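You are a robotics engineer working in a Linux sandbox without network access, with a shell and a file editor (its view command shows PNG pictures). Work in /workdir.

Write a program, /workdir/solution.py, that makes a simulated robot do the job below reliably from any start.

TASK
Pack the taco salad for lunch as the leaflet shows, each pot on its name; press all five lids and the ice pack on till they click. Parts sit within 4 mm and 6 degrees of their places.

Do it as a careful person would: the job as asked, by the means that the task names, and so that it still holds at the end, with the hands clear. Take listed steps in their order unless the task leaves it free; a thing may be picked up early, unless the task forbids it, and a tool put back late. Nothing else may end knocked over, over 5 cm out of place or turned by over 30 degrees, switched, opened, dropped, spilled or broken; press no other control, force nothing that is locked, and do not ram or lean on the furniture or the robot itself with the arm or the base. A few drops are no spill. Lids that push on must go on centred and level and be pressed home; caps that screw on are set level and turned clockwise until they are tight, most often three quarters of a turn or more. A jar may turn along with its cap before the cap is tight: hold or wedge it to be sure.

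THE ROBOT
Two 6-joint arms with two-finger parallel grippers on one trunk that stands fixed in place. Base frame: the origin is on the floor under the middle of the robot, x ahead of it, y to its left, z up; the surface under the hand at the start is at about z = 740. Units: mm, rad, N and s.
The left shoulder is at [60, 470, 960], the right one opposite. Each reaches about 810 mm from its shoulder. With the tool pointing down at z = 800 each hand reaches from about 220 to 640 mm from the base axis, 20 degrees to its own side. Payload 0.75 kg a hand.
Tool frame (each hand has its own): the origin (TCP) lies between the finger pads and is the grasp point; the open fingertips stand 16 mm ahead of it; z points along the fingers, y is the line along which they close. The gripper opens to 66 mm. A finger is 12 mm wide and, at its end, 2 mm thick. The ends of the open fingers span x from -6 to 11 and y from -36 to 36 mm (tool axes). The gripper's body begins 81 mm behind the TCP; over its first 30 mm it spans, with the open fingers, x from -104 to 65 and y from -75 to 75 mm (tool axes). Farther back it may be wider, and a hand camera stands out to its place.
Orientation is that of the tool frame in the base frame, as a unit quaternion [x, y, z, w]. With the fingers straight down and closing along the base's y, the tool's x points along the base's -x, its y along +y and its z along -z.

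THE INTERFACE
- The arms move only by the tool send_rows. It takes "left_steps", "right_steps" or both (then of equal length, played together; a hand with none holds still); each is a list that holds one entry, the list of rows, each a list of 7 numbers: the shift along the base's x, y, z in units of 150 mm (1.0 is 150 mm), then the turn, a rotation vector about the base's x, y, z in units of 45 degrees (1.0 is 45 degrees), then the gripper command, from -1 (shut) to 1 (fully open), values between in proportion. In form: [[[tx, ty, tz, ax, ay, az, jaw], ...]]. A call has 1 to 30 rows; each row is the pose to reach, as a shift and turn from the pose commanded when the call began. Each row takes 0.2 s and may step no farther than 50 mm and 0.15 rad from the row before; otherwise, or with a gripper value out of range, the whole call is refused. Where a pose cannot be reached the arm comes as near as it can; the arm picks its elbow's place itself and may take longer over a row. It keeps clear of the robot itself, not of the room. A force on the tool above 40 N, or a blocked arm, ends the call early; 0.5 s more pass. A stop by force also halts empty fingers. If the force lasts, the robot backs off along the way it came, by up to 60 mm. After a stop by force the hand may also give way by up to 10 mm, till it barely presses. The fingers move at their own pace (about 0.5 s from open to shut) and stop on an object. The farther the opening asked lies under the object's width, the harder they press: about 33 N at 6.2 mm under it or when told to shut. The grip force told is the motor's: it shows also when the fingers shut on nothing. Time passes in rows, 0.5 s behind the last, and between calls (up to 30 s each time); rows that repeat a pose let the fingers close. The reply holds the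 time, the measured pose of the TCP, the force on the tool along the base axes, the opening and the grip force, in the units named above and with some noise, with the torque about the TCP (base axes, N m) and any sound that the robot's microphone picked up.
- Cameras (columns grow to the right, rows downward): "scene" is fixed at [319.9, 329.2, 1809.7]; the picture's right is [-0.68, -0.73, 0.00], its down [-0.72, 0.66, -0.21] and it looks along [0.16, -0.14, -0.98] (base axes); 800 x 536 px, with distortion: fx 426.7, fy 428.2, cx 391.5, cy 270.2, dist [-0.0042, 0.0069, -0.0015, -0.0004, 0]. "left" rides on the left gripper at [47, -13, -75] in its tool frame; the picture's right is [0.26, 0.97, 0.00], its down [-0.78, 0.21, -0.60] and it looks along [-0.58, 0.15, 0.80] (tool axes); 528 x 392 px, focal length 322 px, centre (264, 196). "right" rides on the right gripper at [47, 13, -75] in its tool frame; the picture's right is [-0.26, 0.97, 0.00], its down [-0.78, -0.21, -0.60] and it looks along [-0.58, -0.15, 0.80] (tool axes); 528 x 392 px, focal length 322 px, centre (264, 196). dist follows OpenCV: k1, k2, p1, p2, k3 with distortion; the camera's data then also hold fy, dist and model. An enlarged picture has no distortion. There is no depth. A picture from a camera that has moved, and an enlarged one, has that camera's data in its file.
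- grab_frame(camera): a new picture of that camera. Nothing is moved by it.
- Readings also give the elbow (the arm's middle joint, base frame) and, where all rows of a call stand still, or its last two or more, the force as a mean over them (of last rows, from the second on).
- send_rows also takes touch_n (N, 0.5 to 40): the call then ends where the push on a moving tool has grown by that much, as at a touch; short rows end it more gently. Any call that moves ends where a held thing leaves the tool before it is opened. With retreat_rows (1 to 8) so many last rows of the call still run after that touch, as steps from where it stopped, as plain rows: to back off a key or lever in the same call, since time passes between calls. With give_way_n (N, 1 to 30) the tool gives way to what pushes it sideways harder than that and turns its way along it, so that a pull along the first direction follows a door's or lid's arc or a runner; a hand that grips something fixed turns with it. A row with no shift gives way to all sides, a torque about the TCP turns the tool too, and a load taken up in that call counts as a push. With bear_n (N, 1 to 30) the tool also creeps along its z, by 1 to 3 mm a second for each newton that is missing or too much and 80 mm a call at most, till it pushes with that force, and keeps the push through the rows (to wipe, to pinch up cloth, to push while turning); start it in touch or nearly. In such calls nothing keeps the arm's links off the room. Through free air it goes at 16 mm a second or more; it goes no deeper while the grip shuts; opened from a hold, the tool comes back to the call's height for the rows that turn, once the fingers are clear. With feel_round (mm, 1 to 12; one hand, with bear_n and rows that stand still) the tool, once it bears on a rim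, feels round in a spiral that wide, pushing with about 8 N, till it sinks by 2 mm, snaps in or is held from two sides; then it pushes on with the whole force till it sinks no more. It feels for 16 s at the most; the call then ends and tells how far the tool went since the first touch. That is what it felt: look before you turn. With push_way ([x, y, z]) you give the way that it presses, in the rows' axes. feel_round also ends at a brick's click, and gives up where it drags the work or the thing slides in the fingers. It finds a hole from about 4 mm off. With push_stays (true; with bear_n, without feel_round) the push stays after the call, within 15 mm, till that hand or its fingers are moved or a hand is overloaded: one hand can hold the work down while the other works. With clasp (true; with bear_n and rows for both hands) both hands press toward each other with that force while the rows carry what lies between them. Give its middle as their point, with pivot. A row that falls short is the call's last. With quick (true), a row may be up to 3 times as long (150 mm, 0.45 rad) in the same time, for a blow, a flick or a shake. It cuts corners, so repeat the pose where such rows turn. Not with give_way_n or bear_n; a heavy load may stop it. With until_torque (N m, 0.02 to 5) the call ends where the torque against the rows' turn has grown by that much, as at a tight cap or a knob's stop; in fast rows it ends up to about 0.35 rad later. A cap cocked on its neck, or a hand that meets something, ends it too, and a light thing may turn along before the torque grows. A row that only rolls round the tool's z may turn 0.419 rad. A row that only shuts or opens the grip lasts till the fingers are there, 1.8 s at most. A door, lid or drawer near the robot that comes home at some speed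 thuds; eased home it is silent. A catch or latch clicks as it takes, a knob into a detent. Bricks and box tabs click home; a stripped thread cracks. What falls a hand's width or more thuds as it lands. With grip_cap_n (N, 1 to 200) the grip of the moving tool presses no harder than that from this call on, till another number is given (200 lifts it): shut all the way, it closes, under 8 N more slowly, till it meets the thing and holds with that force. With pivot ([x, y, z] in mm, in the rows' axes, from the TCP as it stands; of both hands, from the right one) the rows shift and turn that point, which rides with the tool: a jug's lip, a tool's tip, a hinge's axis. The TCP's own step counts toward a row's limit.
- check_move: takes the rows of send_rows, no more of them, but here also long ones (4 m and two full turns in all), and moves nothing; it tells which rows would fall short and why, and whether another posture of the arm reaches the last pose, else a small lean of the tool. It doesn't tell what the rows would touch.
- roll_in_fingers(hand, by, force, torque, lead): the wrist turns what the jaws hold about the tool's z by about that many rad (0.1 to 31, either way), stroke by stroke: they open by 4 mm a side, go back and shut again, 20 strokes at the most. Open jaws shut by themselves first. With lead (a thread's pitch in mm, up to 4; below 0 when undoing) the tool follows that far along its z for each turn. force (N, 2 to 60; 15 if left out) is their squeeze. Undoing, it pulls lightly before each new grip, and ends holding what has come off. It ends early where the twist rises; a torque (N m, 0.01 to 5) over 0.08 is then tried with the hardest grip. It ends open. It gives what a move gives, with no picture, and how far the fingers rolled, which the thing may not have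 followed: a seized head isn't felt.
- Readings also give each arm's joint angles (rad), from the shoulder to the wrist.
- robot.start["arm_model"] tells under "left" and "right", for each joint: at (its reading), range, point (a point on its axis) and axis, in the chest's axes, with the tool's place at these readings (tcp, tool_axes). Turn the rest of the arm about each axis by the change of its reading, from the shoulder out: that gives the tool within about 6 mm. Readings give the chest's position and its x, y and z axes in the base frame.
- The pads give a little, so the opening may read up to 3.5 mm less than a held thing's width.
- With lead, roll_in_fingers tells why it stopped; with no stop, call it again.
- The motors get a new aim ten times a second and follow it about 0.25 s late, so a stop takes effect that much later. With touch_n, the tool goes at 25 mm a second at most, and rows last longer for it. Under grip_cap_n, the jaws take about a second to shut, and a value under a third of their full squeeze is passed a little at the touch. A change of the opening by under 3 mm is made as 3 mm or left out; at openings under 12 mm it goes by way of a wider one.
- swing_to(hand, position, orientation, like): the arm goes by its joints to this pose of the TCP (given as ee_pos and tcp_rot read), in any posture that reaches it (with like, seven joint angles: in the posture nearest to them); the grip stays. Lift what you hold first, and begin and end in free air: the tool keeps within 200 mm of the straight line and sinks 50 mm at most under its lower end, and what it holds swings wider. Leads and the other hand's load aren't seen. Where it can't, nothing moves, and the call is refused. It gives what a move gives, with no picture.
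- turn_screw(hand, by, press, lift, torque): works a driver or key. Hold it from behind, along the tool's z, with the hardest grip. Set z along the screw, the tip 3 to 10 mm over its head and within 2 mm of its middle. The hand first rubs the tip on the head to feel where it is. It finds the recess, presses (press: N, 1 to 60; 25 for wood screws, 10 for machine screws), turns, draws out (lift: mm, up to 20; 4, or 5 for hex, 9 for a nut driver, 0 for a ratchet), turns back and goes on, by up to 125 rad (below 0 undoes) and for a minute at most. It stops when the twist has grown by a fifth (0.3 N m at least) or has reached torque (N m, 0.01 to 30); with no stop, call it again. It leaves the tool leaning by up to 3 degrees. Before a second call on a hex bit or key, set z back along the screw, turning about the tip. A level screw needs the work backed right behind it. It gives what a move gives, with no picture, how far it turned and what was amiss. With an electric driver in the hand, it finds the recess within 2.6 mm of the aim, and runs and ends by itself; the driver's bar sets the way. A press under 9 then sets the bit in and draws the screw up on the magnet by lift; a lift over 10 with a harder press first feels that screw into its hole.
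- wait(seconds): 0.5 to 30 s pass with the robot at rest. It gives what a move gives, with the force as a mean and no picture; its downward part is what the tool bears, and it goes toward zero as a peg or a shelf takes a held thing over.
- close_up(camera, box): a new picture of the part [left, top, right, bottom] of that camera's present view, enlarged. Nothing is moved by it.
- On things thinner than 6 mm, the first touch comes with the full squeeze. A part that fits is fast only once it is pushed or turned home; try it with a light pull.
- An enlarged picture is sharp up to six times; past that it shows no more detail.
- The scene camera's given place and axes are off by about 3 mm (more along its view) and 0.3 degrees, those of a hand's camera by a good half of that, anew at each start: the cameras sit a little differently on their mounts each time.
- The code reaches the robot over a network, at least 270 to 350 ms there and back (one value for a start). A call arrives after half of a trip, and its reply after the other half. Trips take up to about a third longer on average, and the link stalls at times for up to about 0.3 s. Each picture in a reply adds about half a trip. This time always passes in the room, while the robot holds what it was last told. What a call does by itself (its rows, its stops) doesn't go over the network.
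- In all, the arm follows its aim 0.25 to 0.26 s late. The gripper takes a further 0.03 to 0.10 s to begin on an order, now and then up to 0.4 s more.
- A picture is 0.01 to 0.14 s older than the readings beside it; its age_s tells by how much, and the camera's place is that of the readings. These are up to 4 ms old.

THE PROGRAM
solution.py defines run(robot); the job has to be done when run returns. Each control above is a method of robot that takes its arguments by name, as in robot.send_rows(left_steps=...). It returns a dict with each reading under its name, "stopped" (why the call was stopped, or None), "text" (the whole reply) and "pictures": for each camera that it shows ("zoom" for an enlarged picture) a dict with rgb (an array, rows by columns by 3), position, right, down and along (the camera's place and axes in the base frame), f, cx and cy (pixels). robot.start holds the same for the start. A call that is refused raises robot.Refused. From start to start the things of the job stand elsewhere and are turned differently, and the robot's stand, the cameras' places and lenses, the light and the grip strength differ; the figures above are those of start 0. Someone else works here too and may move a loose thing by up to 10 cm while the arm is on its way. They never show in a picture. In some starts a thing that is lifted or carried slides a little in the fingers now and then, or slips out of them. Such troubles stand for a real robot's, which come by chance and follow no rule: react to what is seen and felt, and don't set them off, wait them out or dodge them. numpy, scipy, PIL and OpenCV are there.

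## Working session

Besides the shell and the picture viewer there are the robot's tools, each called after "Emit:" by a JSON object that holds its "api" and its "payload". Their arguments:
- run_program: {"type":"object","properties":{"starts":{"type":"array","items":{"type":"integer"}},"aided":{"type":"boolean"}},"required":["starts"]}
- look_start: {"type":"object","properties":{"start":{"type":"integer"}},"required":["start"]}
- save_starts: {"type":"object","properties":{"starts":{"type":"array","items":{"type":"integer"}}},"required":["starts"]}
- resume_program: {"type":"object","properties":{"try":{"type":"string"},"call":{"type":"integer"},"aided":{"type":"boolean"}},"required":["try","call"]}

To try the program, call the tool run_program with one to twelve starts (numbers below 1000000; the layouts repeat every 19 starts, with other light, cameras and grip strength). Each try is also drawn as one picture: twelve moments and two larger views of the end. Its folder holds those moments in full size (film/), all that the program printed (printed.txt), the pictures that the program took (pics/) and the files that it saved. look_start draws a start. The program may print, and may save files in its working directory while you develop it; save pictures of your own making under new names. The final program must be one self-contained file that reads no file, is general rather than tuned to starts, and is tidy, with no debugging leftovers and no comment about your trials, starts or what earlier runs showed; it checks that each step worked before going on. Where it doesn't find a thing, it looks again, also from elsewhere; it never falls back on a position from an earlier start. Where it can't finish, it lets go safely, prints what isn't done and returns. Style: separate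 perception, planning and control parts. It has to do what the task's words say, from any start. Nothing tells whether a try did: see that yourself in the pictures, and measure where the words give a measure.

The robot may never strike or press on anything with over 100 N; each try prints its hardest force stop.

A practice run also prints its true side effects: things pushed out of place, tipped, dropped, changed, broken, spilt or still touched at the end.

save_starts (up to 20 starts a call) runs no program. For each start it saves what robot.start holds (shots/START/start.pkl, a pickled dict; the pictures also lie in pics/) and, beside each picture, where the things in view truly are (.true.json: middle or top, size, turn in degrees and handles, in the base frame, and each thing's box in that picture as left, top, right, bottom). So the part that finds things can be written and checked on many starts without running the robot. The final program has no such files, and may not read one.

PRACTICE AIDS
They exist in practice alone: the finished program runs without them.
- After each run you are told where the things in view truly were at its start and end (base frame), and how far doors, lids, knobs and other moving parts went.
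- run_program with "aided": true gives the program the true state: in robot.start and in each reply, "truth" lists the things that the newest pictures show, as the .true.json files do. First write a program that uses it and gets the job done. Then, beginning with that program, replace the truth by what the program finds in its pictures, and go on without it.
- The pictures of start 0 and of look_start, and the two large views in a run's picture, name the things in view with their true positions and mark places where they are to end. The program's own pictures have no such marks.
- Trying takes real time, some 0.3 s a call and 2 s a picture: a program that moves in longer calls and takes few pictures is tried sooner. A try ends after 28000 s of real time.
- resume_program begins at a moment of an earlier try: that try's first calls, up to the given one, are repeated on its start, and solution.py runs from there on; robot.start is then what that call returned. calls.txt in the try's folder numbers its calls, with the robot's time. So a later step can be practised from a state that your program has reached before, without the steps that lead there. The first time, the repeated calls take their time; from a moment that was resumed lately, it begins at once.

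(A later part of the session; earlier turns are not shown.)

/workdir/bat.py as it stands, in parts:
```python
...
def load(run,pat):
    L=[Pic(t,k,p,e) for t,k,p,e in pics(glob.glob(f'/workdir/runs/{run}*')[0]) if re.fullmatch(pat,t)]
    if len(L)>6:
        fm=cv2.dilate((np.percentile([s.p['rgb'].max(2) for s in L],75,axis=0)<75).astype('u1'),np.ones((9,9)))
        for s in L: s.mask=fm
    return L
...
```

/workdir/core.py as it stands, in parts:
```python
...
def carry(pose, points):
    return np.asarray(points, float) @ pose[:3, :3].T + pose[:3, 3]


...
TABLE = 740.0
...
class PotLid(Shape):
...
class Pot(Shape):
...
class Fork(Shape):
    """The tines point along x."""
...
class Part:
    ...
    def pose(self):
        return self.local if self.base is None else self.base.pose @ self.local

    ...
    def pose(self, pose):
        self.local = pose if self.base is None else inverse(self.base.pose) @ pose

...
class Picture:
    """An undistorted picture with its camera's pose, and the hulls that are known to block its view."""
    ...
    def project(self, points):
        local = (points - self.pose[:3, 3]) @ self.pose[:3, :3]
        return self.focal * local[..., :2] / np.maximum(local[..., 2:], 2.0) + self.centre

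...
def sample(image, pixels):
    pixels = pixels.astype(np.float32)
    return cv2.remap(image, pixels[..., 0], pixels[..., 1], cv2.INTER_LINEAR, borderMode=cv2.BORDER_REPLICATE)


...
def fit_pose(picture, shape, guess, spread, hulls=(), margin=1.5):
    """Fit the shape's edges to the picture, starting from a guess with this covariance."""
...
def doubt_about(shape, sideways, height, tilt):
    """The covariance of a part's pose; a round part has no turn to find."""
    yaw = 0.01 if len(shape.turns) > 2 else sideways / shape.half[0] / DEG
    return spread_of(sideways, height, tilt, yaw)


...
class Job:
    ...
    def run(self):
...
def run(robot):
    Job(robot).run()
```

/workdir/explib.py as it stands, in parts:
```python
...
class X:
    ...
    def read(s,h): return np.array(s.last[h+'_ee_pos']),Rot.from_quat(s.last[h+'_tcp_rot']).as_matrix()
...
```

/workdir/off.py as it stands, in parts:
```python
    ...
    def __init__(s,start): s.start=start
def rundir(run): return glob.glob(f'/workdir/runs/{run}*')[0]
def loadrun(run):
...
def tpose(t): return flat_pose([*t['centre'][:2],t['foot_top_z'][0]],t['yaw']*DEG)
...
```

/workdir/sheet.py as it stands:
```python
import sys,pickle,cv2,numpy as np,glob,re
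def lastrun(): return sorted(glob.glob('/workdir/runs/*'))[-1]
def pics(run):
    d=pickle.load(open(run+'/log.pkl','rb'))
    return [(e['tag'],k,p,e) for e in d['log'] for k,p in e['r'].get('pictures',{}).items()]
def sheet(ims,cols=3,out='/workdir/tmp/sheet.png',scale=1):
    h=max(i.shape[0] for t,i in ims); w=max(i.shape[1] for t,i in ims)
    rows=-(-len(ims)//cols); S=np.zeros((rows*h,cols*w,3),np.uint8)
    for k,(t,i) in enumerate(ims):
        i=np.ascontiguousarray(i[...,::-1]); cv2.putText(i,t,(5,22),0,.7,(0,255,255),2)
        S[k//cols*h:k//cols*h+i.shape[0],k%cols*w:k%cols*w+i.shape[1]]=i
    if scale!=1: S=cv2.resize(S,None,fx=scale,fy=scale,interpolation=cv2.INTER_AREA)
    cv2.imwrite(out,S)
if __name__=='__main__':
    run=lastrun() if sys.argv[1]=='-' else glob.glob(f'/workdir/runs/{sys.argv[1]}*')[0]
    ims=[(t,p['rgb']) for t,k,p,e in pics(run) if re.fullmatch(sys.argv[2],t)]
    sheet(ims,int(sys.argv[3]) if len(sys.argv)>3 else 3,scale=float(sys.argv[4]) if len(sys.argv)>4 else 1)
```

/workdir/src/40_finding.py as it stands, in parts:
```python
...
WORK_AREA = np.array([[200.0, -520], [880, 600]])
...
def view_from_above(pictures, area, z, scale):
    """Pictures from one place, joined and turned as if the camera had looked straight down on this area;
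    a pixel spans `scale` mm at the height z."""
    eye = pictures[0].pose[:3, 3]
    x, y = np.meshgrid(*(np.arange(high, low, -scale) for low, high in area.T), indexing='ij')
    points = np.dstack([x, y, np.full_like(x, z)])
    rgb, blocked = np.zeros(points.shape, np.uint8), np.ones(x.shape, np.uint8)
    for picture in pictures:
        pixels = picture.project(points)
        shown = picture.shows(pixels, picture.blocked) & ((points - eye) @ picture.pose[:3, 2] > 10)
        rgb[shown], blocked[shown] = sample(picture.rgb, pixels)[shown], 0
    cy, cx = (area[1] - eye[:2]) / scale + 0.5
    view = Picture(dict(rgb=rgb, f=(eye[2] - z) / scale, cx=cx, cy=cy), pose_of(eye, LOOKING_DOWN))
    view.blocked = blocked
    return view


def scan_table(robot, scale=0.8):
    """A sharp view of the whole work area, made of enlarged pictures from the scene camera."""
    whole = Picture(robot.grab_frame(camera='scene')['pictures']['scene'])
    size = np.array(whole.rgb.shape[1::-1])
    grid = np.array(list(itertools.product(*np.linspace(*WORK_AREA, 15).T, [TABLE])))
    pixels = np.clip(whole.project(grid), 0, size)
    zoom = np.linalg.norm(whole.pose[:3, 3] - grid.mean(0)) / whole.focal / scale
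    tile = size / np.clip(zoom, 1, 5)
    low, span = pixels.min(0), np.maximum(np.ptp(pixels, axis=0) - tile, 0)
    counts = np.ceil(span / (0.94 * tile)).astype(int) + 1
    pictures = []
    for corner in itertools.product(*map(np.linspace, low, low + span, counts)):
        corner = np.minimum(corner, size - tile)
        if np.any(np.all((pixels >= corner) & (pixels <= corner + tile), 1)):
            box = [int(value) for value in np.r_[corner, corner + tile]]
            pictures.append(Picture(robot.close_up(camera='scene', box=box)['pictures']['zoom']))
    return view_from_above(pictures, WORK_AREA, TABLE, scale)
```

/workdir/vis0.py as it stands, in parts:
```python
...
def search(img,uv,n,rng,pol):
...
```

Emit:
{"api": "run_program", "payload": {"starts": [0,1,3,4,7,13,14,15,18,21,25,32], "aided": true}}

```text
start 0: the program ran to its end; ended at 9 s after 12 calls; force stops 0; side effects: none; picture: runs/015_start0/film.png
truly, at the start (base frame, mm): salad tub middle [625.0, 158.0, 785.0], turned -9.0 degrees; pot holder middle [652.0, 387.0, 759.0], turned -95.0 degrees; mince pot middle [426.0, 345.0, 768.0], turned -172.0 degrees; bean pot middle [396.0, 440.0, 768.0], turned -86.0 degrees; tomato pot middle [476.0, 446.0, 768.0], turned -86.0 degrees; cheese pot middle [496.0, 349.0, 768.0], turned 138.0 degrees; travel fork middle [435.0, 29.0, 751.0], turned 97.0 degrees; pot lid middle [508.0, -22.0, 753.0], turned -90.0 degrees; pot lid middle [380.0, -92.0, 753.0], turned 144.0 degrees; pot lid middle [508.0, -166.0, 753.0], turned -90.0 degrees; pot lid middle [508.0, -238.0, 753.0], turned -90.0 degrees; tub lid middle [663.0, -68.0, 751.0], turned -83.0 degrees; ice pack middle [395.0, -249.0, 758.0], turned -25.0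 degrees; prep board middle [463.0, -130.0, 743.0], turned -90.0 degrees; prep board middle [440.0, 393.0, 743.0], turned -86.0 degrees
truly, at the end (base frame, mm): salad tub middle [625.0, 158.0, 785.0], turned -9.0 degrees; pot holder middle [652.0, 387.0, 759.0], turned -95.0 degrees; mince pot middle [426.0, 345.0, 768.0], turned -172.0 degrees; bean pot middle [396.0, 440.0, 768.0], turned -86.0 degrees; tomato pot middle [476.0, 446.0, 768.0], turned -86.0 degrees; cheese pot middle [496.0, 349.0, 768.0], turned 138.0 degrees; travel fork middle [435.0, 29.0, 751.0], turned 97.0 degrees; pot lid middle [508.0, -22.0, 753.0], turned -90.0 degrees; pot lid middle [380.0, -92.0, 753.0], turned 144.0 degrees; pot lid middle [508.0, -166.0, 753.0], turned -90.0 degrees; pot lid middle [508.0, -238.0, 753.0], turned -90.0 degrees; tub lid middle [663.0, -68.0, 751.0], turned -83.0 degrees; ice pack middle [395.0, -249.0, 758.0], turned -25.0 degrees; prep board middle [440.0, 393.0, 743.0], turned -86.0 degrees

start 1: the program ran to its end; ended at 9 s after 9 calls; force stops 0; side effects: none; picture: runs/015_start1/film.png
truly, at the start (base frame, mm): salad tub middle [641.0, 150.0, 785.0], turned 12.0 degrees; pot holder middle [664.0, 370.0, 759.0], turned -98.0 degrees; mince pot middle [420.0, 350.0, 768.0], turned -90.0 degrees; bean pot middle [402.0, 428.0, 768.0], turned 76.0 degrees; tomato pot middle [498.0, 420.0, 768.0], turned -111.0 degrees; cheese pot middle [499.0, 313.0, 768.0], turned -177.0 degrees; travel fork middle [443.0, -59.0, 752.0], turned 90.0 degrees; pot lid middle [505.0, -21.0, 753.0], turned -89.0 degrees; pot lid middle [506.0, -93.0, 753.0], turned -89.0 degrees; pot lid middle [507.0, -165.0, 753.0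], turned -89.0 degrees; pot lid middle [507.0, -237.0, 753.0], turned -89.0 degrees; tub lid middle [675.0, -105.0, 751.0], turned -87.0 degrees; ice pack middle [405.0, -193.0, 758.0], turned 146.0 degrees; prep board middle [461.0, -130.0, 743.0], turned -89.0 degrees; prep board middle [460.0, 400.0, 743.0], turned -90.0 degrees
truly, at the end (base frame, mm): salad tub middle [641.0, 150.0, 785.0], turned 12.0 degrees; pot holder middle [664.0, 370.0, 759.0], turned -98.0 degrees; mince pot middle [420.0, 350.0, 768.0], turned -90.0 degrees; bean pot middle [402.0, 428.0, 768.0], turned 76.0 degrees; tomato pot middle [498.0, 420.0, 768.0], turned -111.0 degrees; cheese pot middle [499.0, 313.0, 768.0], turned -177.0 degrees; travel fork middle [443.0, -59.0, 752.0], turned 90.0 degrees; pot lid middle [505.0, -21.0, 753.0], turned -89.0 degrees; pot lid middle [506.0, -93.0, 753.0], turned -89.0 degrees; pot lid middle [507.0, -165.0, 753.0], turned -89.0 degrees; pot lid middle [507.0, -237.0, 753.0], turned -89.0 degrees; tub lid middle [675.0, -105.0, 751.0], turned -87.0 degrees; ice pack middle [405.0, -193.0, 758.0], turned 146.0 degrees; prep board middle [460.0, 400.0, 743.0], turned -90.0 degrees

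start 3: the program ran to its end; ended at 10 s after 12 calls; force stops 0; side effects: none; picture: runs/015_start3/film.png
truly, at the start (base frame, mm): salad tub middle [568.0, 89.0, 785.0], turned -172.0 degrees; pot holder middle [650.0, 345.0, 759.0], turned -90.0 degrees; mince pot middle [376.0, 285.0, 767.0], turned 84.0 degrees; bean pot middle [394.0, 380.0, 768.0], turned -48.0 degrees; tomato pot middle [507.0, 401.0, 768.0], turned -92.0 degrees; cheese pot middle [526.0, 325.0, 768.0], turned -117.0 degrees; travel fork middle [412.0, -119.0, 752.0], turned -87.0 degrees; pot lid middle [474.0, -67.0, 753.0], turned -77.0 degrees; pot lid middle [499.0, -144.0, 753.0], turned -87.0 degrees; pot lid middle [503.0, -216.0, 753.0], turned -87.0 degrees; pot lid middle [507.0, -288.0, 753.0], turned -87.0 degrees; tub lid middle [706.0, -169.0, 751.0], turned 7.0 degrees; ice pack middle [420.0, -265.0, 758.0], turned -87.0 degrees; prep board middle [456.0, -183.0, 743.0], turned -87.0 degrees
truly, at the end (base frame, mm): salad tub middle [568.0, 89.0, 785.0], turned -172.0 degrees; pot holder middle [650.0, 345.0, 759.0], turned -90.0 degrees; mince pot middle [376.0, 285.0, 767.0], turned 84.0 degrees; bean pot middle [394.0, 380.0, 768.0], turned -48.0 degrees; tomato pot middle [507.0, 401.0, 768.0], turned -92.0 degrees; cheese pot middle [526.0, 325.0, 768.0], turned -117.0 degrees; travel fork middle [412.0, -119.0, 752.0], turned -87.0 degrees; pot lid middle [474.0, -67.0, 753.0], turned -77.0 degrees; pot lid middle [499.0, -144.0, 753.0], turned -87.0 degrees; pot lid middle [503.0, -216.0, 753.0], turned -87.0 degrees; pot lid middle [507.0, -288.0, 753.0], turned -87.0 degrees; tub lid middle [706.0, -169.0, 751.0], turned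 7.0 degrees; ice pack middle [420.0, -265.0, 758.0], turned -87.0 degrees; prep board middle [465.0, 353.0, 743.0], turned -92.0 degrees

start 4: the program ran to its end; ended at 7 s after 9 calls; force stops 0; side effects: none; picture: runs/015_start4/film.png
truly, at the start (base frame, mm): salad tub middle [478.0, 60.0, 785.0], turned -88.0 degrees; pot holder middle [561.0, 335.0, 759.0], turned 70.0 degrees; mince pot middle [307.0, 193.0, 768.0], turned 93.0 degrees; bean pot middle [291.0, 339.0, 768.0], turned 154.0 degrees; tomato pot middle [369.0, 328.0, 768.0], turned -118.0 degrees; cheese pot middle [391.0, 225.0, 768.0], turned 94.0 degrees; travel fork middle [304.0, -152.0, 752.0], turned 120.0 degrees; pot lid middle [394.0, -93.0, 753.0], turned 90.0 degrees; pot lid middle [399.0, -175.0, 753.0], turned -179.0 degrees; pot lid middle [411.0, -263.0, 753.0], turned -93.0 degrees; pot lid middle [407.0, -335.0, 753.0], turned -93.0 degrees; tub lid middle [565.0, -195.0, 751.0], turned -90.0 degrees; ice pack middle [324.0, -302.0, 758.0], turned -93.0 degrees; prep board middle [368.0, -225.0, 743.0], turned -93.0 degrees; prep board middle [360.0, 300.0, 743.0], turned -90.0 degrees
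truly, at the end (base frame, mm): salad tub middle [478.0, 60.0, 785.0], turned -88.0 degrees; pot holder middle [561.0, 335.0, 759.0], turned 70.0 degrees; mince pot middle [307.0, 193.0, 768.0], turned 93.0 degrees; bean pot middle [291.0, 339.0, 768.0], turned 154.0 degrees; tomato pot middle [369.0, 328.0, 768.0], turned -118.0 degrees; cheese pot middle [391.0, 225.0, 768.0], turned 94.0 degrees; travel fork middle [304.0, -152.0, 752.0], turned 120.0 degrees; pot lid middle [394.0, -93.0, 753.0], turned 90.0 degrees; pot lid middle [399.0, -175.0, 753.0], turned -179.0 degrees; pot lid middle [411.0, -263.0, 753.0], turned -93.0 degrees; pot lid middle [407.0, -335.0, 753.0], turned -93.0 degrees; tub lid middle [565.0, -195.0, 751.0], turned -90.0 degrees; ice pack middle [324.0, -302.0, 758.0], turned -93.0 degrees; prep board middle [360.0, 300.0, 743.0], turned -90.0 degrees; prep board middle [368.0, -225.0, 743.0], turned -93.0 degrees

start 7: the program ran to its end; ended at 11 s after 15 calls; force stops 0; side effects: none; picture: runs/015_start7/film.png
truly, at the start (base frame, mm): salad tub middle [494.0, -9.0, 785.0], turned -90.0 degrees; pot holder middle [577.0, 316.0, 759.0], turned -18.0 degrees; mince pot middle [334.0, 168.0, 768.0], turned -76.0 degrees; bean pot middle [304.0, 279.0, 768.0], turned -92.0 degrees; tomato pot middle [384.0, 277.0, 768.0], turned -92.0 degrees; cheese pot middle [407.0, 198.0, 768.0], turned 6.0 degrees; travel fork middle [319.0, -222.0, 752.0], turned -91.0 degrees; pot lid middle [400.0, -155.0, 753.0], turned -179.0 degrees; pot lid middle [403.0, -254.0, 753.0], turned -91.0 degrees; pot lid middle [403.0, -364.0, 753.0], turned 81.0 degrees; pot lid middle [511.0, -394.0, 746.0], turned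 169.0 degrees; tub lid middle [556.0, -244.0, 751.0], turned -90.0 degrees; ice pack middle [306.0, -387.0, 758.0], turned -59.0 degrees; prep board middle [342.0, 228.0, 743.0], turned -92.0 degrees; prep board middle [358.0, -289.0, 743.0], turned -91.0 degrees; lunch leaflet middle [775.0, -48.0, 873.0], turned -88.0 degrees
truly, at the end (base frame, mm): salad tub middle [494.0, -9.0, 785.0], turned -90.0 degrees; pot holder middle [577.0, 316.0, 759.0], turned -18.0 degrees; mince pot middle [334.0, 168.0, 768.0], turned -76.0 degrees; bean pot middle [304.0, 279.0, 768.0], turned -92.0 degrees; tomato pot middle [384.0, 277.0, 768.0], turned -92.0 degrees; cheese pot middle [407.0, 198.0, 768.0], turned 6.0 degrees; travel fork middle [319.0, -222.0, 752.0], turned -91.0 degrees; pot lid middle [400.0, -155.0, 753.0], turned -179.0 degrees; pot lid middle [403.0, -254.0, 753.0], turned -91.0 degrees; pot lid middle [403.0, -364.0, 753.0], turned 81.0 degrees; pot lid middle [511.0, -394.0, 746.0], turned 169.0 degrees; tub lid middle [556.0, -244.0, 751.0], turned -90.0 degrees; ice pack middle [306.0, -387.0, 758.0], turned -59.0 degrees; prep board middle [358.0, -289.0, 743.0], turned -91.0 degrees; prep board middle [342.0, 228.0, 743.0], turned -92.0 degrees

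start 13: the program ran to its end; ended at 7 s after 7 calls; force stops 0; side effects: none; picture: runs/015_start13/film.png
truly, at the start (base frame, mm): salad tub middle [589.0, 46.0, 785.0], turned -174.0 degrees; pot holder middle [593.0, 300.0, 759.0], turned -89.0 degrees; mince pot middle [360.0, 208.0, 768.0], turned 149.0 degrees; bean pot middle [341.0, 330.0, 768.0], turned 93.0 degrees; tomato pot middle [455.0, 333.0, 768.0], turned -92.0 degrees; cheese pot middle [472.0, 258.0, 768.0], turned -72.0 degrees; travel fork middle [360.0, -148.0, 752.0], turned 124.0 degrees; pot lid middle [458.0, -122.0, 753.0], turned -90.0 degrees; pot lid middle [458.0, -194.0, 753.0], turned -90.0 degrees; pot lid middle [458.0, -266.0, 753.0], turned -90.0 degrees; pot lid middle [458.0, -338.0, 753.0], turned -90.0 degrees; tub lid middle [616.0, -249.0, 751.0], turned -86.0 degrees; ice pack middle [347.0, -299.0, 758.0], turned 56.0 degrees; prep board middle [413.0, 285.0, 743.0], turned -92.0 degrees; prep board middle [413.0, -230.0, 743.0], turned -90.0 degrees
truly, at the end (base frame, mm): salad tub middle [589.0, 46.0, 785.0], turned -174.0 degrees; pot holder middle [593.0, 300.0, 759.0], turned -89.0 degrees; mince pot middle [360.0, 208.0, 768.0], turned 149.0 degrees; bean pot middle [341.0, 330.0, 768.0], turned 93.0 degrees; tomato pot middle [455.0, 333.0, 768.0], turned -92.0 degrees; cheese pot middle [472.0, 258.0, 768.0], turned -72.0 degrees; travel fork middle [360.0, -148.0, 752.0], turned 124.0 degrees; pot lid middle [458.0, -194.0, 753.0], turned -90.0 degrees; pot lid middle [458.0, -266.0, 753.0], turned -90.0 degrees; pot lid middle [458.0, -338.0, 753.0], turned -90.0 degrees; tub lid middle [616.0, -249.0, 751.0], turned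 -86.0 degrees; ice pack middle [347.0, -299.0, 758.0], turned 56.0 degrees; prep board middle [413.0, 285.0, 743.0], turned -92.0 degrees; prep board middle [413.0, -230.0, 743.0], turned -90.0 degrees

start 14: the program ran to its end; ended at 9 s after 12 calls; force stops 0; side effects: none; picture: runs/015_start14/film.png
truly, at the start (base frame, mm): salad tub middle [529.0, 55.0, 785.0], turned 24.0 degrees; pot holder middle [600.0, 295.0, 759.0], turned -90.0 degrees; mince pot middle [344.0, 228.0, 768.0], turned -44.0 degrees; bean pot middle [350.0, 331.0, 768.0], turned -130.0 degrees; tomato pot middle [453.0, 355.0, 768.0], turned -87.0 degrees; cheese pot middle [429.0, 270.0, 768.0], turned 15.0 degrees; travel fork middle [373.0, -164.0, 752.0], turned -90.0 degrees; pot lid middle [458.0, -122.0, 753.0], turned -90.0 degrees; pot lid middle [458.0, -194.0, 753.0], turned -90.0 degrees; pot lid middle [458.0, -266.0, 753.0], turned -90.0 degrees; pot lid middle [458.0, -338.0, 753.0], turned -90.0 degrees; tub lid middle [643.0, -307.0, 751.0], turned -58.0 degrees; ice pack middle [326.0, -309.0, 758.0], turned -105.0 degrees; prep board middle [413.0, -230.0, 743.0], turned -90.0 degrees; prep board middle [415.0, 303.0, 743.0], turned -87.0 degrees
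truly, at the end (base frame, mm): salad tub middle [529.0, 55.0, 785.0], turned 24.0 degrees; pot holder middle [600.0, 295.0, 759.0], turned -90.0 degrees; mince pot middle [344.0, 228.0, 768.0], turned -44.0 degrees; bean pot middle [350.0, 331.0, 768.0], turned -130.0 degrees; tomato pot middle [453.0, 355.0, 768.0], turned -87.0 degrees; cheese pot middle [429.0, 270.0, 768.0], turned 15.0 degrees; travel fork middle [373.0, -164.0, 752.0], turned -90.0 degrees; pot lid middle [458.0, -122.0, 753.0], turned -90.0 degrees; pot lid middle [458.0, -194.0, 753.0], turned -90.0 degrees; pot lid middle [458.0, -266.0, 753.0], turned -90.0 degrees; pot lid middle [458.0, -338.0, 753.0], turned -90.0 degrees; tub lid middle [643.0, -307.0, 751.0], turned -58.0 degrees; ice pack middle [326.0, -309.0, 758.0], turned -105.0 degrees; prep board middle [415.0, 303.0, 743.0], turned -87.0 degrees; prep board middle [413.0, -230.0, 743.0], turned -90.0 degrees

start 15: the program ran to its end; ended at 10 s after 12 calls; force stops 0; side effects: none; picture: runs/015_start15/film.png
truly, at the start (base frame, mm): salad tub middle [501.0, -68.0, 785.0], turned -89.0 degrees; pot holder middle [575.0, 173.0, 759.0], turned -93.0 degrees; mince pot middle [325.0, 116.0, 768.0], turned -163.0 degrees; bean pot middle [335.0, 221.0, 768.0], turned -80.0 degrees; tomato pot middle [430.0, 255.0, 768.0], turned 109.0 degrees; cheese pot middle [411.0, 113.0, 768.0], turned 108.0 degrees; travel fork middle [322.0, -222.0, 752.0], turned 107.0 degrees; pot lid middle [408.0, -222.0, 753.0], turned -90.0 degrees; pot lid middle [408.0, -294.0, 753.0], turned -90.0 degrees; pot lid middle [408.0, -366.0, 753.0], turned -90.0 degrees; pot lid middle [461.0, -444.0, 751.0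], turned 8.0 degrees; tub lid middle [565.0, -295.0, 751.0], turned -90.0 degrees; ice pack middle [311.0, -377.0, 758.0], turned -116.0 degrees; prep board middle [360.0, 200.0, 743.0], turned -90.0 degrees; prep board middle [363.0, -330.0, 743.0], turned -90.0 degrees; lunch leaflet middle [775.0, -56.0, 873.0], turned -92.0 degrees
truly, at the end (base frame, mm): salad tub middle [501.0, -68.0, 785.0], turned -89.0 degrees; pot holder middle [575.0, 173.0, 759.0], turned -93.0 degrees; mince pot middle [325.0, 116.0, 768.0], turned -163.0 degrees; bean pot middle [335.0, 221.0, 768.0], turned -80.0 degrees; tomato pot middle [430.0, 255.0, 768.0], turned 109.0 degrees; cheese pot middle [411.0, 113.0, 768.0], turned 108.0 degrees; travel fork middle [322.0, -222.0, 752.0], turned 107.0 degrees; pot lid middle [408.0, -222.0, 753.0], turned -90.0 degrees; pot lid middle [408.0, -294.0, 753.0], turned -90.0 degrees; pot lid middle [408.0, -366.0, 753.0], turned -90.0 degrees; pot lid middle [461.0, -444.0, 751.0], turned 8.0 degrees; tub lid middle [565.0, -295.0, 751.0], turned -90.0 degrees; ice pack middle [311.0, -377.0, 758.0], turned -116.0 degrees; prep board middle [363.0, -330.0, 743.0], turned -90.0 degrees; prep board middle [360.0, 200.0, 743.0], turned -90.0 degrees

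start 18: the program ran to its end; ended at 7 s after 9 calls; force stops 0; side effects: none; picture: runs/015_start18/film.png
truly, at the start (base frame, mm): salad tub middle [604.0, 149.0, 785.0], turned -89.0 degrees; pot holder middle [678.0, 405.0, 759.0], turned -90.0 degrees; mince pot middle [409.0, 344.0, 768.0], turned -152.0 degrees; bean pot middle [451.0, 416.0, 768.0], turned -172.0 degrees; tomato pot middle [530.0, 440.0, 768.0], turned -102.0 degrees; cheese pot middle [543.0, 338.0, 768.0], turned 81.0 degrees; travel fork middle [438.0, 28.0, 751.0], turned 93.0 degrees; pot lid middle [509.0, -23.0, 753.0], turned -89.0 degrees; pot lid middle [510.0, -95.0, 753.0], turned -89.0 degrees; pot lid middle [511.0, -167.0, 753.0], turned -89.0 degrees; pot lid middle [512.0, -239.0, 753.0], turned -89.0 degrees; tub lid middle [658.0, -107.0, 751.0], turned -89.0 degrees; ice pack middle [404.0, -155.0, 758.0], turned -32.0 degrees; prep board middle [465.0, -132.0, 743.0], turned -89.0 degrees; prep board middle [481.0, 400.0, 743.0], turned -102.0 degrees
truly, at the end (base frame, mm): salad tub middle [604.0, 149.0, 785.0], turned -89.0 degrees; pot holder middle [678.0, 405.0, 759.0], turned -90.0 degrees; mince pot middle [409.0, 344.0, 768.0], turned -152.0 degrees; bean pot middle [451.0, 416.0, 768.0], turned -172.0 degrees; tomato pot middle [530.0, 440.0, 768.0], turned -102.0 degrees; cheese pot middle [543.0, 338.0, 768.0], turned 81.0 degrees; travel fork middle [438.0, 28.0, 751.0], turned 93.0 degrees; pot lid middle [509.0, -23.0, 753.0], turned -89.0 degrees; pot lid middle [510.0, -95.0, 753.0], turned -89.0 degrees; pot lid middle [511.0, -167.0, 753.0], turned -89.0 degrees; pot lid middle [512.0, -239.0, 753.0], turned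 -89.0 degrees; tub lid middle [658.0, -107.0, 751.0], turned -89.0 degrees; ice pack middle [404.0, -155.0, 758.0], turned -32.0 degrees; prep board middle [481.0, 400.0, 743.0], turned -102.0 degrees

start 21: the program ran to its end; ended at 8 s after 9 calls; force stops 0; side effects: none; picture: runs/015_start21/film.png
truly, at the start (base frame, mm): salad tub middle [503.0, 49.0, 785.0], turned -98.0 degrees; pot holder middle [566.0, 305.0, 759.0], turned -90.0 degrees; mince pot middle [310.0, 224.0, 768.0], turned 28.0 degrees; bean pot middle [307.0, 347.0, 768.0], turned -149.0 degrees; tomato pot middle [430.0, 301.0, 768.0], turned -163.0 degrees; cheese pot middle [408.0, 227.0, 768.0], turned 159.0 degrees; travel fork middle [285.0, -90.0, 752.0], turned 106.0 degrees; pot lid middle [385.0, -126.0, 753.0], turned -85.0 degrees; pot lid middle [392.0, -198.0, 753.0], turned -85.0 degrees; pot lid middle [399.0, -269.0, 753.0], turned -85.0 degrees; pot lid middle [406.0, -341.0, 753.0], turned -85.0 degrees; tub lid middle [594.0, -303.0, 751.0], turned -77.0 degrees; ice pack middle [319.0, -321.0, 758.0], turned -85.0 degrees; prep board middle [351.0, -238.0, 743.0], turned -85.0 degrees; prep board middle [360.0, 300.0, 743.0], turned -90.0 degrees
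truly, at the end (base frame, mm): salad tub middle [503.0, 49.0, 785.0], turned -98.0 degrees; pot holder middle [566.0, 305.0, 759.0], turned -90.0 degrees; mince pot middle [310.0, 224.0, 768.0], turned 28.0 degrees; bean pot middle [307.0, 347.0, 768.0], turned -149.0 degrees; tomato pot middle [430.0, 301.0, 768.0], turned -163.0 degrees; cheese pot middle [408.0, 227.0, 768.0], turned 159.0 degrees; travel fork middle [285.0, -90.0, 752.0], turned 106.0 degrees; pot lid middle [385.0, -126.0, 753.0], turned -85.0 degrees; pot lid middle [392.0, -198.0, 753.0], turned -85.0 degrees; pot lid middle [399.0, -269.0, 753.0], turned -85.0 degrees; pot lid middle [406.0, -341.0, 753.0], turned -85.0 degrees; tub lid middle [594.0, -303.0, 751.0], turned -77.0 degrees; ice pack middle [319.0, -321.0, 758.0], turned -85.0 degrees; prep board middle [360.0, 300.0, 743.0], turned -90.0 degrees; prep board middle [351.0, -238.0, 743.0], turned -85.0 degrees

start 25: the program ran to its end; ended at 8 s after 9 calls; force stops 0; side effects: none; picture: runs/015_start25/film.png
truly, at the start (base frame, mm): salad tub middle [532.0, 50.0, 785.0], turned 101.0 degrees; pot holder middle [588.0, 296.0, 759.0], turned -88.0 degrees; mince pot middle [319.0, 271.0, 766.0], turned -4.0 degrees; bean pot middle [345.0, 358.0, 768.0], turned -30.0 degrees; tomato pot middle [376.0, 198.0, 768.0], turned -117.0 degrees; cheese pot middle [453.0, 226.0, 768.0], turned 56.0 degrees; travel fork middle [346.0, -124.0, 752.0], turned -71.0 degrees; pot lid middle [452.0, -121.0, 753.0], turned -88.0 degrees; pot lid middle [454.0, -193.0, 753.0], turned -88.0 degrees; pot lid middle [465.0, -261.0, 753.0], turned -92.0 degrees; pot lid middle [459.0, -337.0, 753.0],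 turned -88.0 degrees; tub lid middle [608.0, -207.0, 751.0], turned -90.0 degrees; ice pack middle [336.0, -316.0, 758.0], turned -65.0 degrees; prep board middle [410.0, -230.0, 743.0], turned -88.0 degrees; prep board middle [410.0, 300.0, 743.0], turned -90.0 degrees
truly, at the end (base frame, mm): salad tub middle [532.0, 50.0, 785.0], turned 101.0 degrees; pot holder middle [588.0, 296.0, 759.0], turned -88.0 degrees; mince pot middle [319.0, 271.0, 766.0], turned -4.0 degrees; bean pot middle [345.0, 358.0, 768.0], turned -30.0 degrees; tomato pot middle [376.0, 198.0, 768.0], turned -117.0 degrees; cheese pot middle [453.0, 226.0, 768.0], turned 56.0 degrees; travel fork middle [346.0, -124.0, 752.0], turned -71.0 degrees; pot lid middle [452.0, -121.0, 753.0], turned -88.0 degrees; pot lid middle [454.0, -193.0, 753.0], turned -88.0 degrees; pot lid middle [465.0, -261.0, 753.0], turned -92.0 degrees; pot lid middle [459.0, -337.0, 753.0], turned -88.0 degrees; tub lid middle [608.0, -207.0, 751.0], turned -90.0 degrees; ice pack middle [336.0, -316.0, 758.0], turned -65.0 degrees; prep board middle [410.0, 300.0, 743.0], turned -90.0 degrees; prep board middle [410.0, -230.0, 743.0], turned -88.0 degrees

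start 32: the program ran to its end; ended at 7 s after 7 calls; force stops 0; side effects: none; picture: runs/015_start32/film.png
truly, at the start (base frame, mm): salad tub middle [589.0, 46.0, 785.0], turned -174.0 degrees; pot holder middle [593.0, 300.0, 759.0], turned -89.0 degrees; mince pot middle [360.0, 208.0, 768.0], turned 149.0 degrees; bean pot middle [341.0, 330.0, 768.0], turned 93.0 degrees; tomato pot middle [455.0, 333.0, 768.0], turned -92.0 degrees; cheese pot middle [472.0, 258.0, 768.0], turned -72.0 degrees; travel fork middle [360.0, -148.0, 752.0], turned 124.0 degrees; pot lid middle [458.0, -122.0, 753.0], turned -90.0 degrees; pot lid middle [458.0, -194.0, 753.0], turned -90.0 degrees; pot lid middle [458.0, -266.0, 753.0], turned -90.0 degrees; pot lid middle [458.0, -338.0, 753.0], turned -90.0 degrees; tub lid middle [616.0, -249.0, 751.0], turned -86.0 degrees; ice pack middle [347.0, -299.0, 758.0], turned 56.0 degrees; prep board middle [413.0, 285.0, 743.0], turned -92.0 degrees; prep board middle [413.0, -230.0, 743.0], turned -90.0 degrees
truly, at the end (base frame, mm): salad tub middle [589.0, 46.0, 785.0], turned -174.0 degrees; pot holder middle [593.0, 300.0, 759.0], turned -89.0 degrees; mince pot middle [360.0, 208.0, 768.0], turned 149.0 degrees; bean pot middle [341.0, 330.0, 768.0], turned 93.0 degrees; tomato pot middle [455.0, 333.0, 768.0], turned -92.0 degrees; cheese pot middle [472.0, 258.0, 768.0], turned -72.0 degrees; travel fork middle [360.0, -148.0, 752.0], turned 124.0 degrees; pot lid middle [458.0, -122.0, 753.0], turned -90.0 degrees; pot lid middle [458.0, -194.0, 753.0], turned -90.0 degrees; pot lid middle [458.0, -266.0, 753.0], turned -90.0 degrees; pot lid middle [458.0, -338.0, 753.0], turned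 -90.0 degrees; tub lid middle [616.0, -249.0, 751.0], turned -86.0 degrees; ice pack middle [347.0, -299.0, 758.0], turned 56.0 degrees; prep board middle [413.0, 285.0, 743.0], turned -92.0 degrees; prep board middle [413.0, -230.0, 743.0], turned -90.0 degrees
```

```bash
cd /workdir; ls -l --time-style=full-iso runs/0{15,16,17,18,19,20,21,22,23,24,25,26}*/scan.pkl | cut -c25-
```

```text
 5500964 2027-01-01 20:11:08.494430717 +0000 runs/015_start0/scan.pkl
 3647635 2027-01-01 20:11:16.365719429 +0000 runs/015_start1/scan.pkl
 3174457 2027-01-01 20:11:04.541954465 +0000 runs/015_start13/scan.pkl
 6175808 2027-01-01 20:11:19.612274435 +0000 runs/015_start14/scan.pkl
 5692115 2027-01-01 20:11:19.888699529 +0000 runs/015_start15/scan.pkl
 3810316 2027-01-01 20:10:55.299051328 +0000 runs/015_start18/scan.pkl
 4381230 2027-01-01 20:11:16.901975161 +0000 runs/015_start21/scan.pkl
 4069661 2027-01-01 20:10:55.519654764 +0000 runs/015_start25/scan.pkl
 5903426 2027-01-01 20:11:09.474625399 +0000 runs/015_start3/scan.pkl
 2635619 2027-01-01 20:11:04.924522176 +0000 runs/015_start32/scan.pkl
 4652094 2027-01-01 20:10:55.081596720 +0000 runs/015_start4/scan.pkl
 8600916 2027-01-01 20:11:00.027017033 +0000 runs/015_start7/scan.pklls: cannot access 'runs/016*/scan.pkl': No such file or directory
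ls: cannot access 'runs/017*/scan.pkl': No such file or directory
ls: cannot access 'runs/018*/scan.pkl': No such file or directory
ls: cannot access 'runs/019*/scan.pkl': No such file or directory
ls: cannot access 'runs/020*/scan.pkl': No such file or directory
ls: cannot access 'runs/021*/scan.pkl': No such file or directory
ls: cannot access 'runs/022*/scan.pkl': No such file or directory
ls: cannot access 'runs/023*/scan.pkl': No such file or directory
ls: cannot access 'runs/024*/scan.pkl': No such file or directory
ls: cannot access 'runs/025*/scan.pkl': No such file or directory
ls: cannot access 'runs/026*/scan.pkl': No such file or directory
```

```bash
cd /workdir
python3 - <<'EOF'
def sub(path, old, new, count=1):
    s=open(path).read(); assert old in s, (path, old); open(path,'w').write(s.replace(old,new,count))
sub('off.py',"def rundir(run): return glob.glob(f'/workdir/runs/{run}*')[0]","def rundir(run): return (glob.glob(f'/workdir/runs/{run}') or glob.glob(f'/workdir/runs/{run[:3]}_start{run[4:]}') or glob.glob(f'/workdir/runs/{run}*'))[0]")
sub('src/40_finding.py','''    """Pictures from one place, joined and turned as if the camera had looked straight down on this area;
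    a pixel spans `scale` mm at the height z."""''','''    """Pictures from one place, joined and turned as if the camera had looked straight down on this area;
    a pixel spans `scale` mm at the height z. Each is laid over those before it, with their exposure."""''')
sub('src/40_finding.py',"""        rgb[shown], blocked[shown] = sample(picture.rgb, pixels)[shown], 0
""","""        colours, overlap = sample(picture.rgb, pixels), shown & (blocked == 0)
        gain = rgb[overlap].mean(0) / colours[overlap].mean(0) if overlap.any() else 1
        rgb[shown], blocked[shown] = np.minimum(colours[shown] * gain, 255), 0
""")
sub('src/40_finding.py',"    pictures = []\n","    pictures = [whole]\n")
EOF
cat > tmp/scans.py <<'EOF'
from v import *
import os
def load_tiles(d):
    e=pickle.load(open(d+'/scan.pkl','rb'))
    for s in e['shots']: s['rgb']=cv2.imdecode(s['rgb'],1)
    T=e['truth']; return e['shots'],T['things'] if isinstance(T,dict) else T,e['start']
def scans():
    for d in sorted(glob.glob('/workdir/runs/*/scan.pkl'),key=lambda d:int(re.search(r'start(\d+)',d).group(1))):
        s=int(re.search(r'start(\d+)',d).group(1)); shots,T,start=load_tiles(os.path.dirname(d))
        yield s,view_from_above([Picture(x) for x in shots],WORK_AREA,TABLE,.8),T,start
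if __name__=='__main__':
    ims=[]
    for s,v,T,_ in scans(): ims.append((str(s),cv2.resize(v.rgb,None,fx=.38,fy=.38,interpolation=cv2.INTER_AREA))); print(s,v.pose[:3,3])
    sheet(ims,3)
EOF
./r tmp/scans.py
```

```text
0 [  319.9   329.2  1809.7]
1 [  351.3   331.9  1813.8]
3 [ 206.1  -78.9 2190.9]
4 [  202.5   242.3  1826. ]
7 [  142.2   187.8  1805.3]
13 [   89.6 -1006.5  1679.7]
14 [  142.2   242.   1858.6]
15 [ 260.4  -33.8 1811.3]
18 [  270.8   369.4  1772.6]
21 [-293.4  963.4 2230.1]
25 [  240.9   227.5  1812.4]
32 [ 111.7 -767.2 1393.4]
```

View /workdir/tmp/sheet.png

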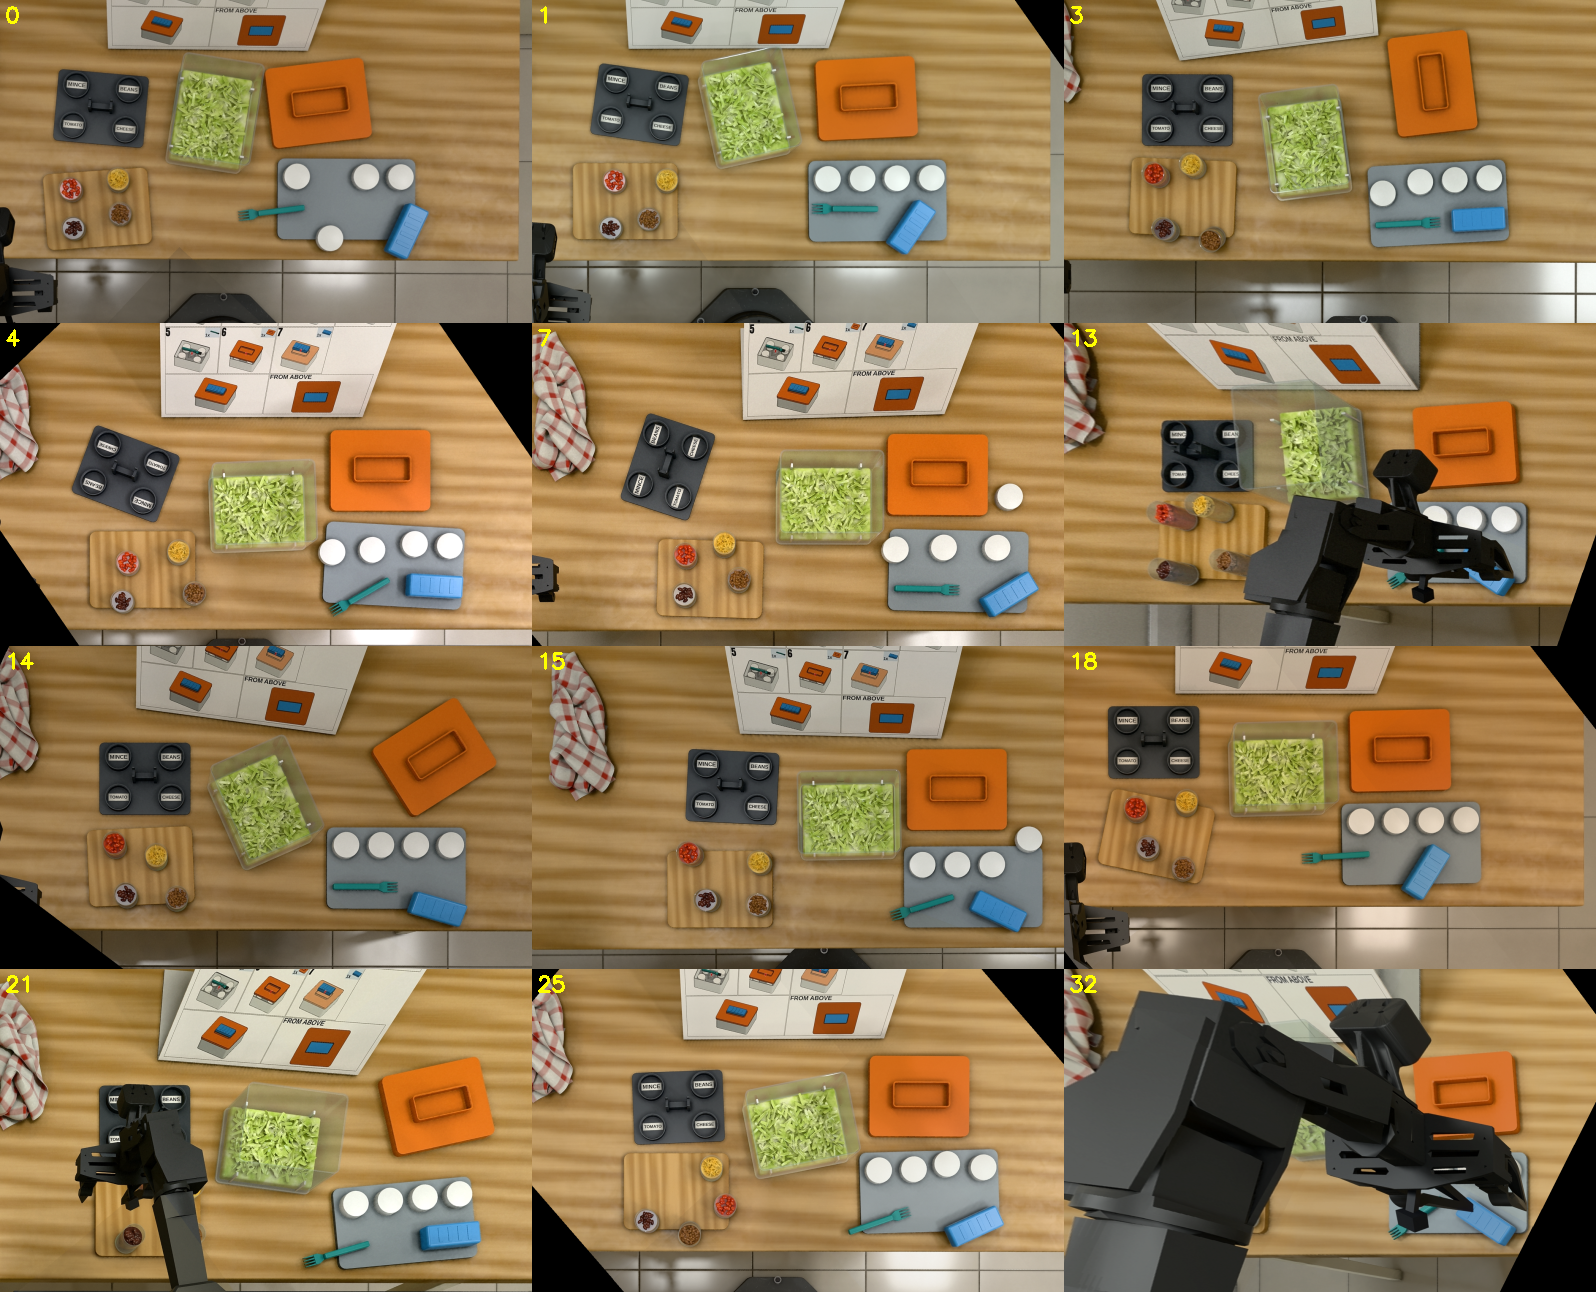

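```bash
cd /workdir
cat > tmp/a.py <<'EOF'
import sys; sys.path.insert(0,'tmp')
from scans import *
H={'pot lid':(12,18),'ice pack':(22,15),'travel fork':(10,3),'tub lid':(11,60),'pot holder':(2,70),'salad tub':(25,55),'tomato pot':(30,13),'cheese pot':(30,13),'bean pot':(30,13),'mince pot':(30,13),'prep board':(7,75)}
R={}
def feat(c):
    l=np.log(c+12.); return np.stack([l.mean(-1),l[...,0]-l[...,1],l[...,1]-l[...,2]],-1)
for s,v,T,start in scans():
    if s==0: print(start['arm_model']['right']['range'],start['arm_model']['right']['point'])
    if s in(13,32): continue
    F=feat(cv2.GaussianBlur(v.rgb,(0,0),1).astype(np.float32)); ref=np.median(F[v.blocked==0],0); R.setdefault('table',[]).append(np.r_[ref,F[300:700,100:1300].reshape(-1,3).std(0)*0])
    for t in T:
        if t['name'] not in H or (s==21 and t['centre'][1]>150): continue
        z,r=H[t['name']]; P=tpose(t); g=np.array([[x,y,z] for x in np.linspace(-r,r,21) for y in np.linspace(-r,r,21) if x*x+y*y<=r*r])
        sh={'pot lid':PotLid(),'travel fork':Fork()}.get(t['name'],Pot() if t['name'].endswith(' pot') else None)
        if sh: P=fit_pose(v,sh,P,doubt_about(sh,5,.5,.1)).pose
        c=sample(F,v.project(carry(P,g))[None])[0]-ref; n=t['name']+(str(int(t['size'][0])) if 'board' in t['name'] else '')
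        R.setdefault(n,[]).append(np.r_[np.median(c,0),np.median(abs(c-np.median(c,0)),0)*1.5])
for n,a in R.items(): a=np.array(a); print(f'{n:14}',a[:,:3].mean(0),'min',a[:,:3].min(0),'max',a[:,:3].max(0),'within',a[:,3:].mean(0))
EOF
./r tmp/a.py
```

```text
[[-3.05433, 3.05433], [-1.81514, 1.22173], [0.0, 0.0], [0.03491, 3.10669], [-3.05433, 3.05433], [-1.8326, 2.19911], [-3.05433, 3.05433]] [[60.0, -470.0, -48.1], [60.0, -470.0, 0.0], [60.0, -470.0, 0.0], [168.0, -321.9, 244.9], [285.7, -160.3, 240.2], [344.6, -79.5, 237.9], [343.3, -80.5, 133.1]]
table          [ 4.86  0.21  0.42] min [ 4.71  0.16  0.38] max [ 4.97  0.26  0.47] within [ 0.  0.  0.]
salad tub      [ 0.13 -0.29  0.22] min [ 0.08 -0.3   0.19] max [ 0.18 -0.28  0.27] within [ 0.18  0.02  0.16]
pot holder     [-0.62 -0.25 -0.44] min [-0.73 -0.28 -0.47] max [-0.52 -0.23 -0.39] within [ 0.19  0.01  0.01]
mince pot      [-0.59  0.2   0.29] min [-0.62  0.18  0.21] max [-0.57  0.21  0.34] within [ 0.17  0.04  0.15]
bean pot       [-0.87  0.32 -0.2 ] min [-0.9   0.29 -0.24] max [-0.82  0.37 -0.17] within [ 0.3   0.16  0.12]
tomato pot     [-0.62  0.81  0.2 ] min [-0.78  0.71 -0.  ] max [-0.44  0.9   0.39] within [ 0.26  0.17  0.28]
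cheese pot     [-0.06  0.04  0.69] min [-0.09  0.03  0.61] max [-0.03  0.05  0.75] within [ 0.12  0.03  0.17]
travel fork    [-0.28 -1.29 -0.38] min [-0.37 -1.48 -0.41] max [-0.21 -1.1  -0.35] within [ 0.01  0.01  0.  ]
pot lid        [ 0.6  -0.2  -0.38] min [ 0.54 -0.22 -0.42] max [ 0.67 -0.19 -0.35] within [ 0.02  0.    0.  ]
tub lid        [-0.43  0.45  0.85] min [-0.49  0.44  0.65] max [-0.38  0.46  0.99] within [ 0.11  0.01  0.11]
ice pack       [ 0.17 -0.71 -0.69] min [ 0.03 -0.97 -0.75] max [ 0.27 -0.54 -0.63] within [ 0.02  0.02  0.01]
prep board220  [-0.04  0.03  0.05] min [-0.1   0.02  0.01] max [ 0.04  0.04  0.08] within [ 0.14  0.03  0.05]
prep board290  [ 0.12 -0.26 -0.43] min [ 0.05 -0.28 -0.45] max [ 0.16 -0.24 -0.39] within [ 0.1   0.01  0.01]
```

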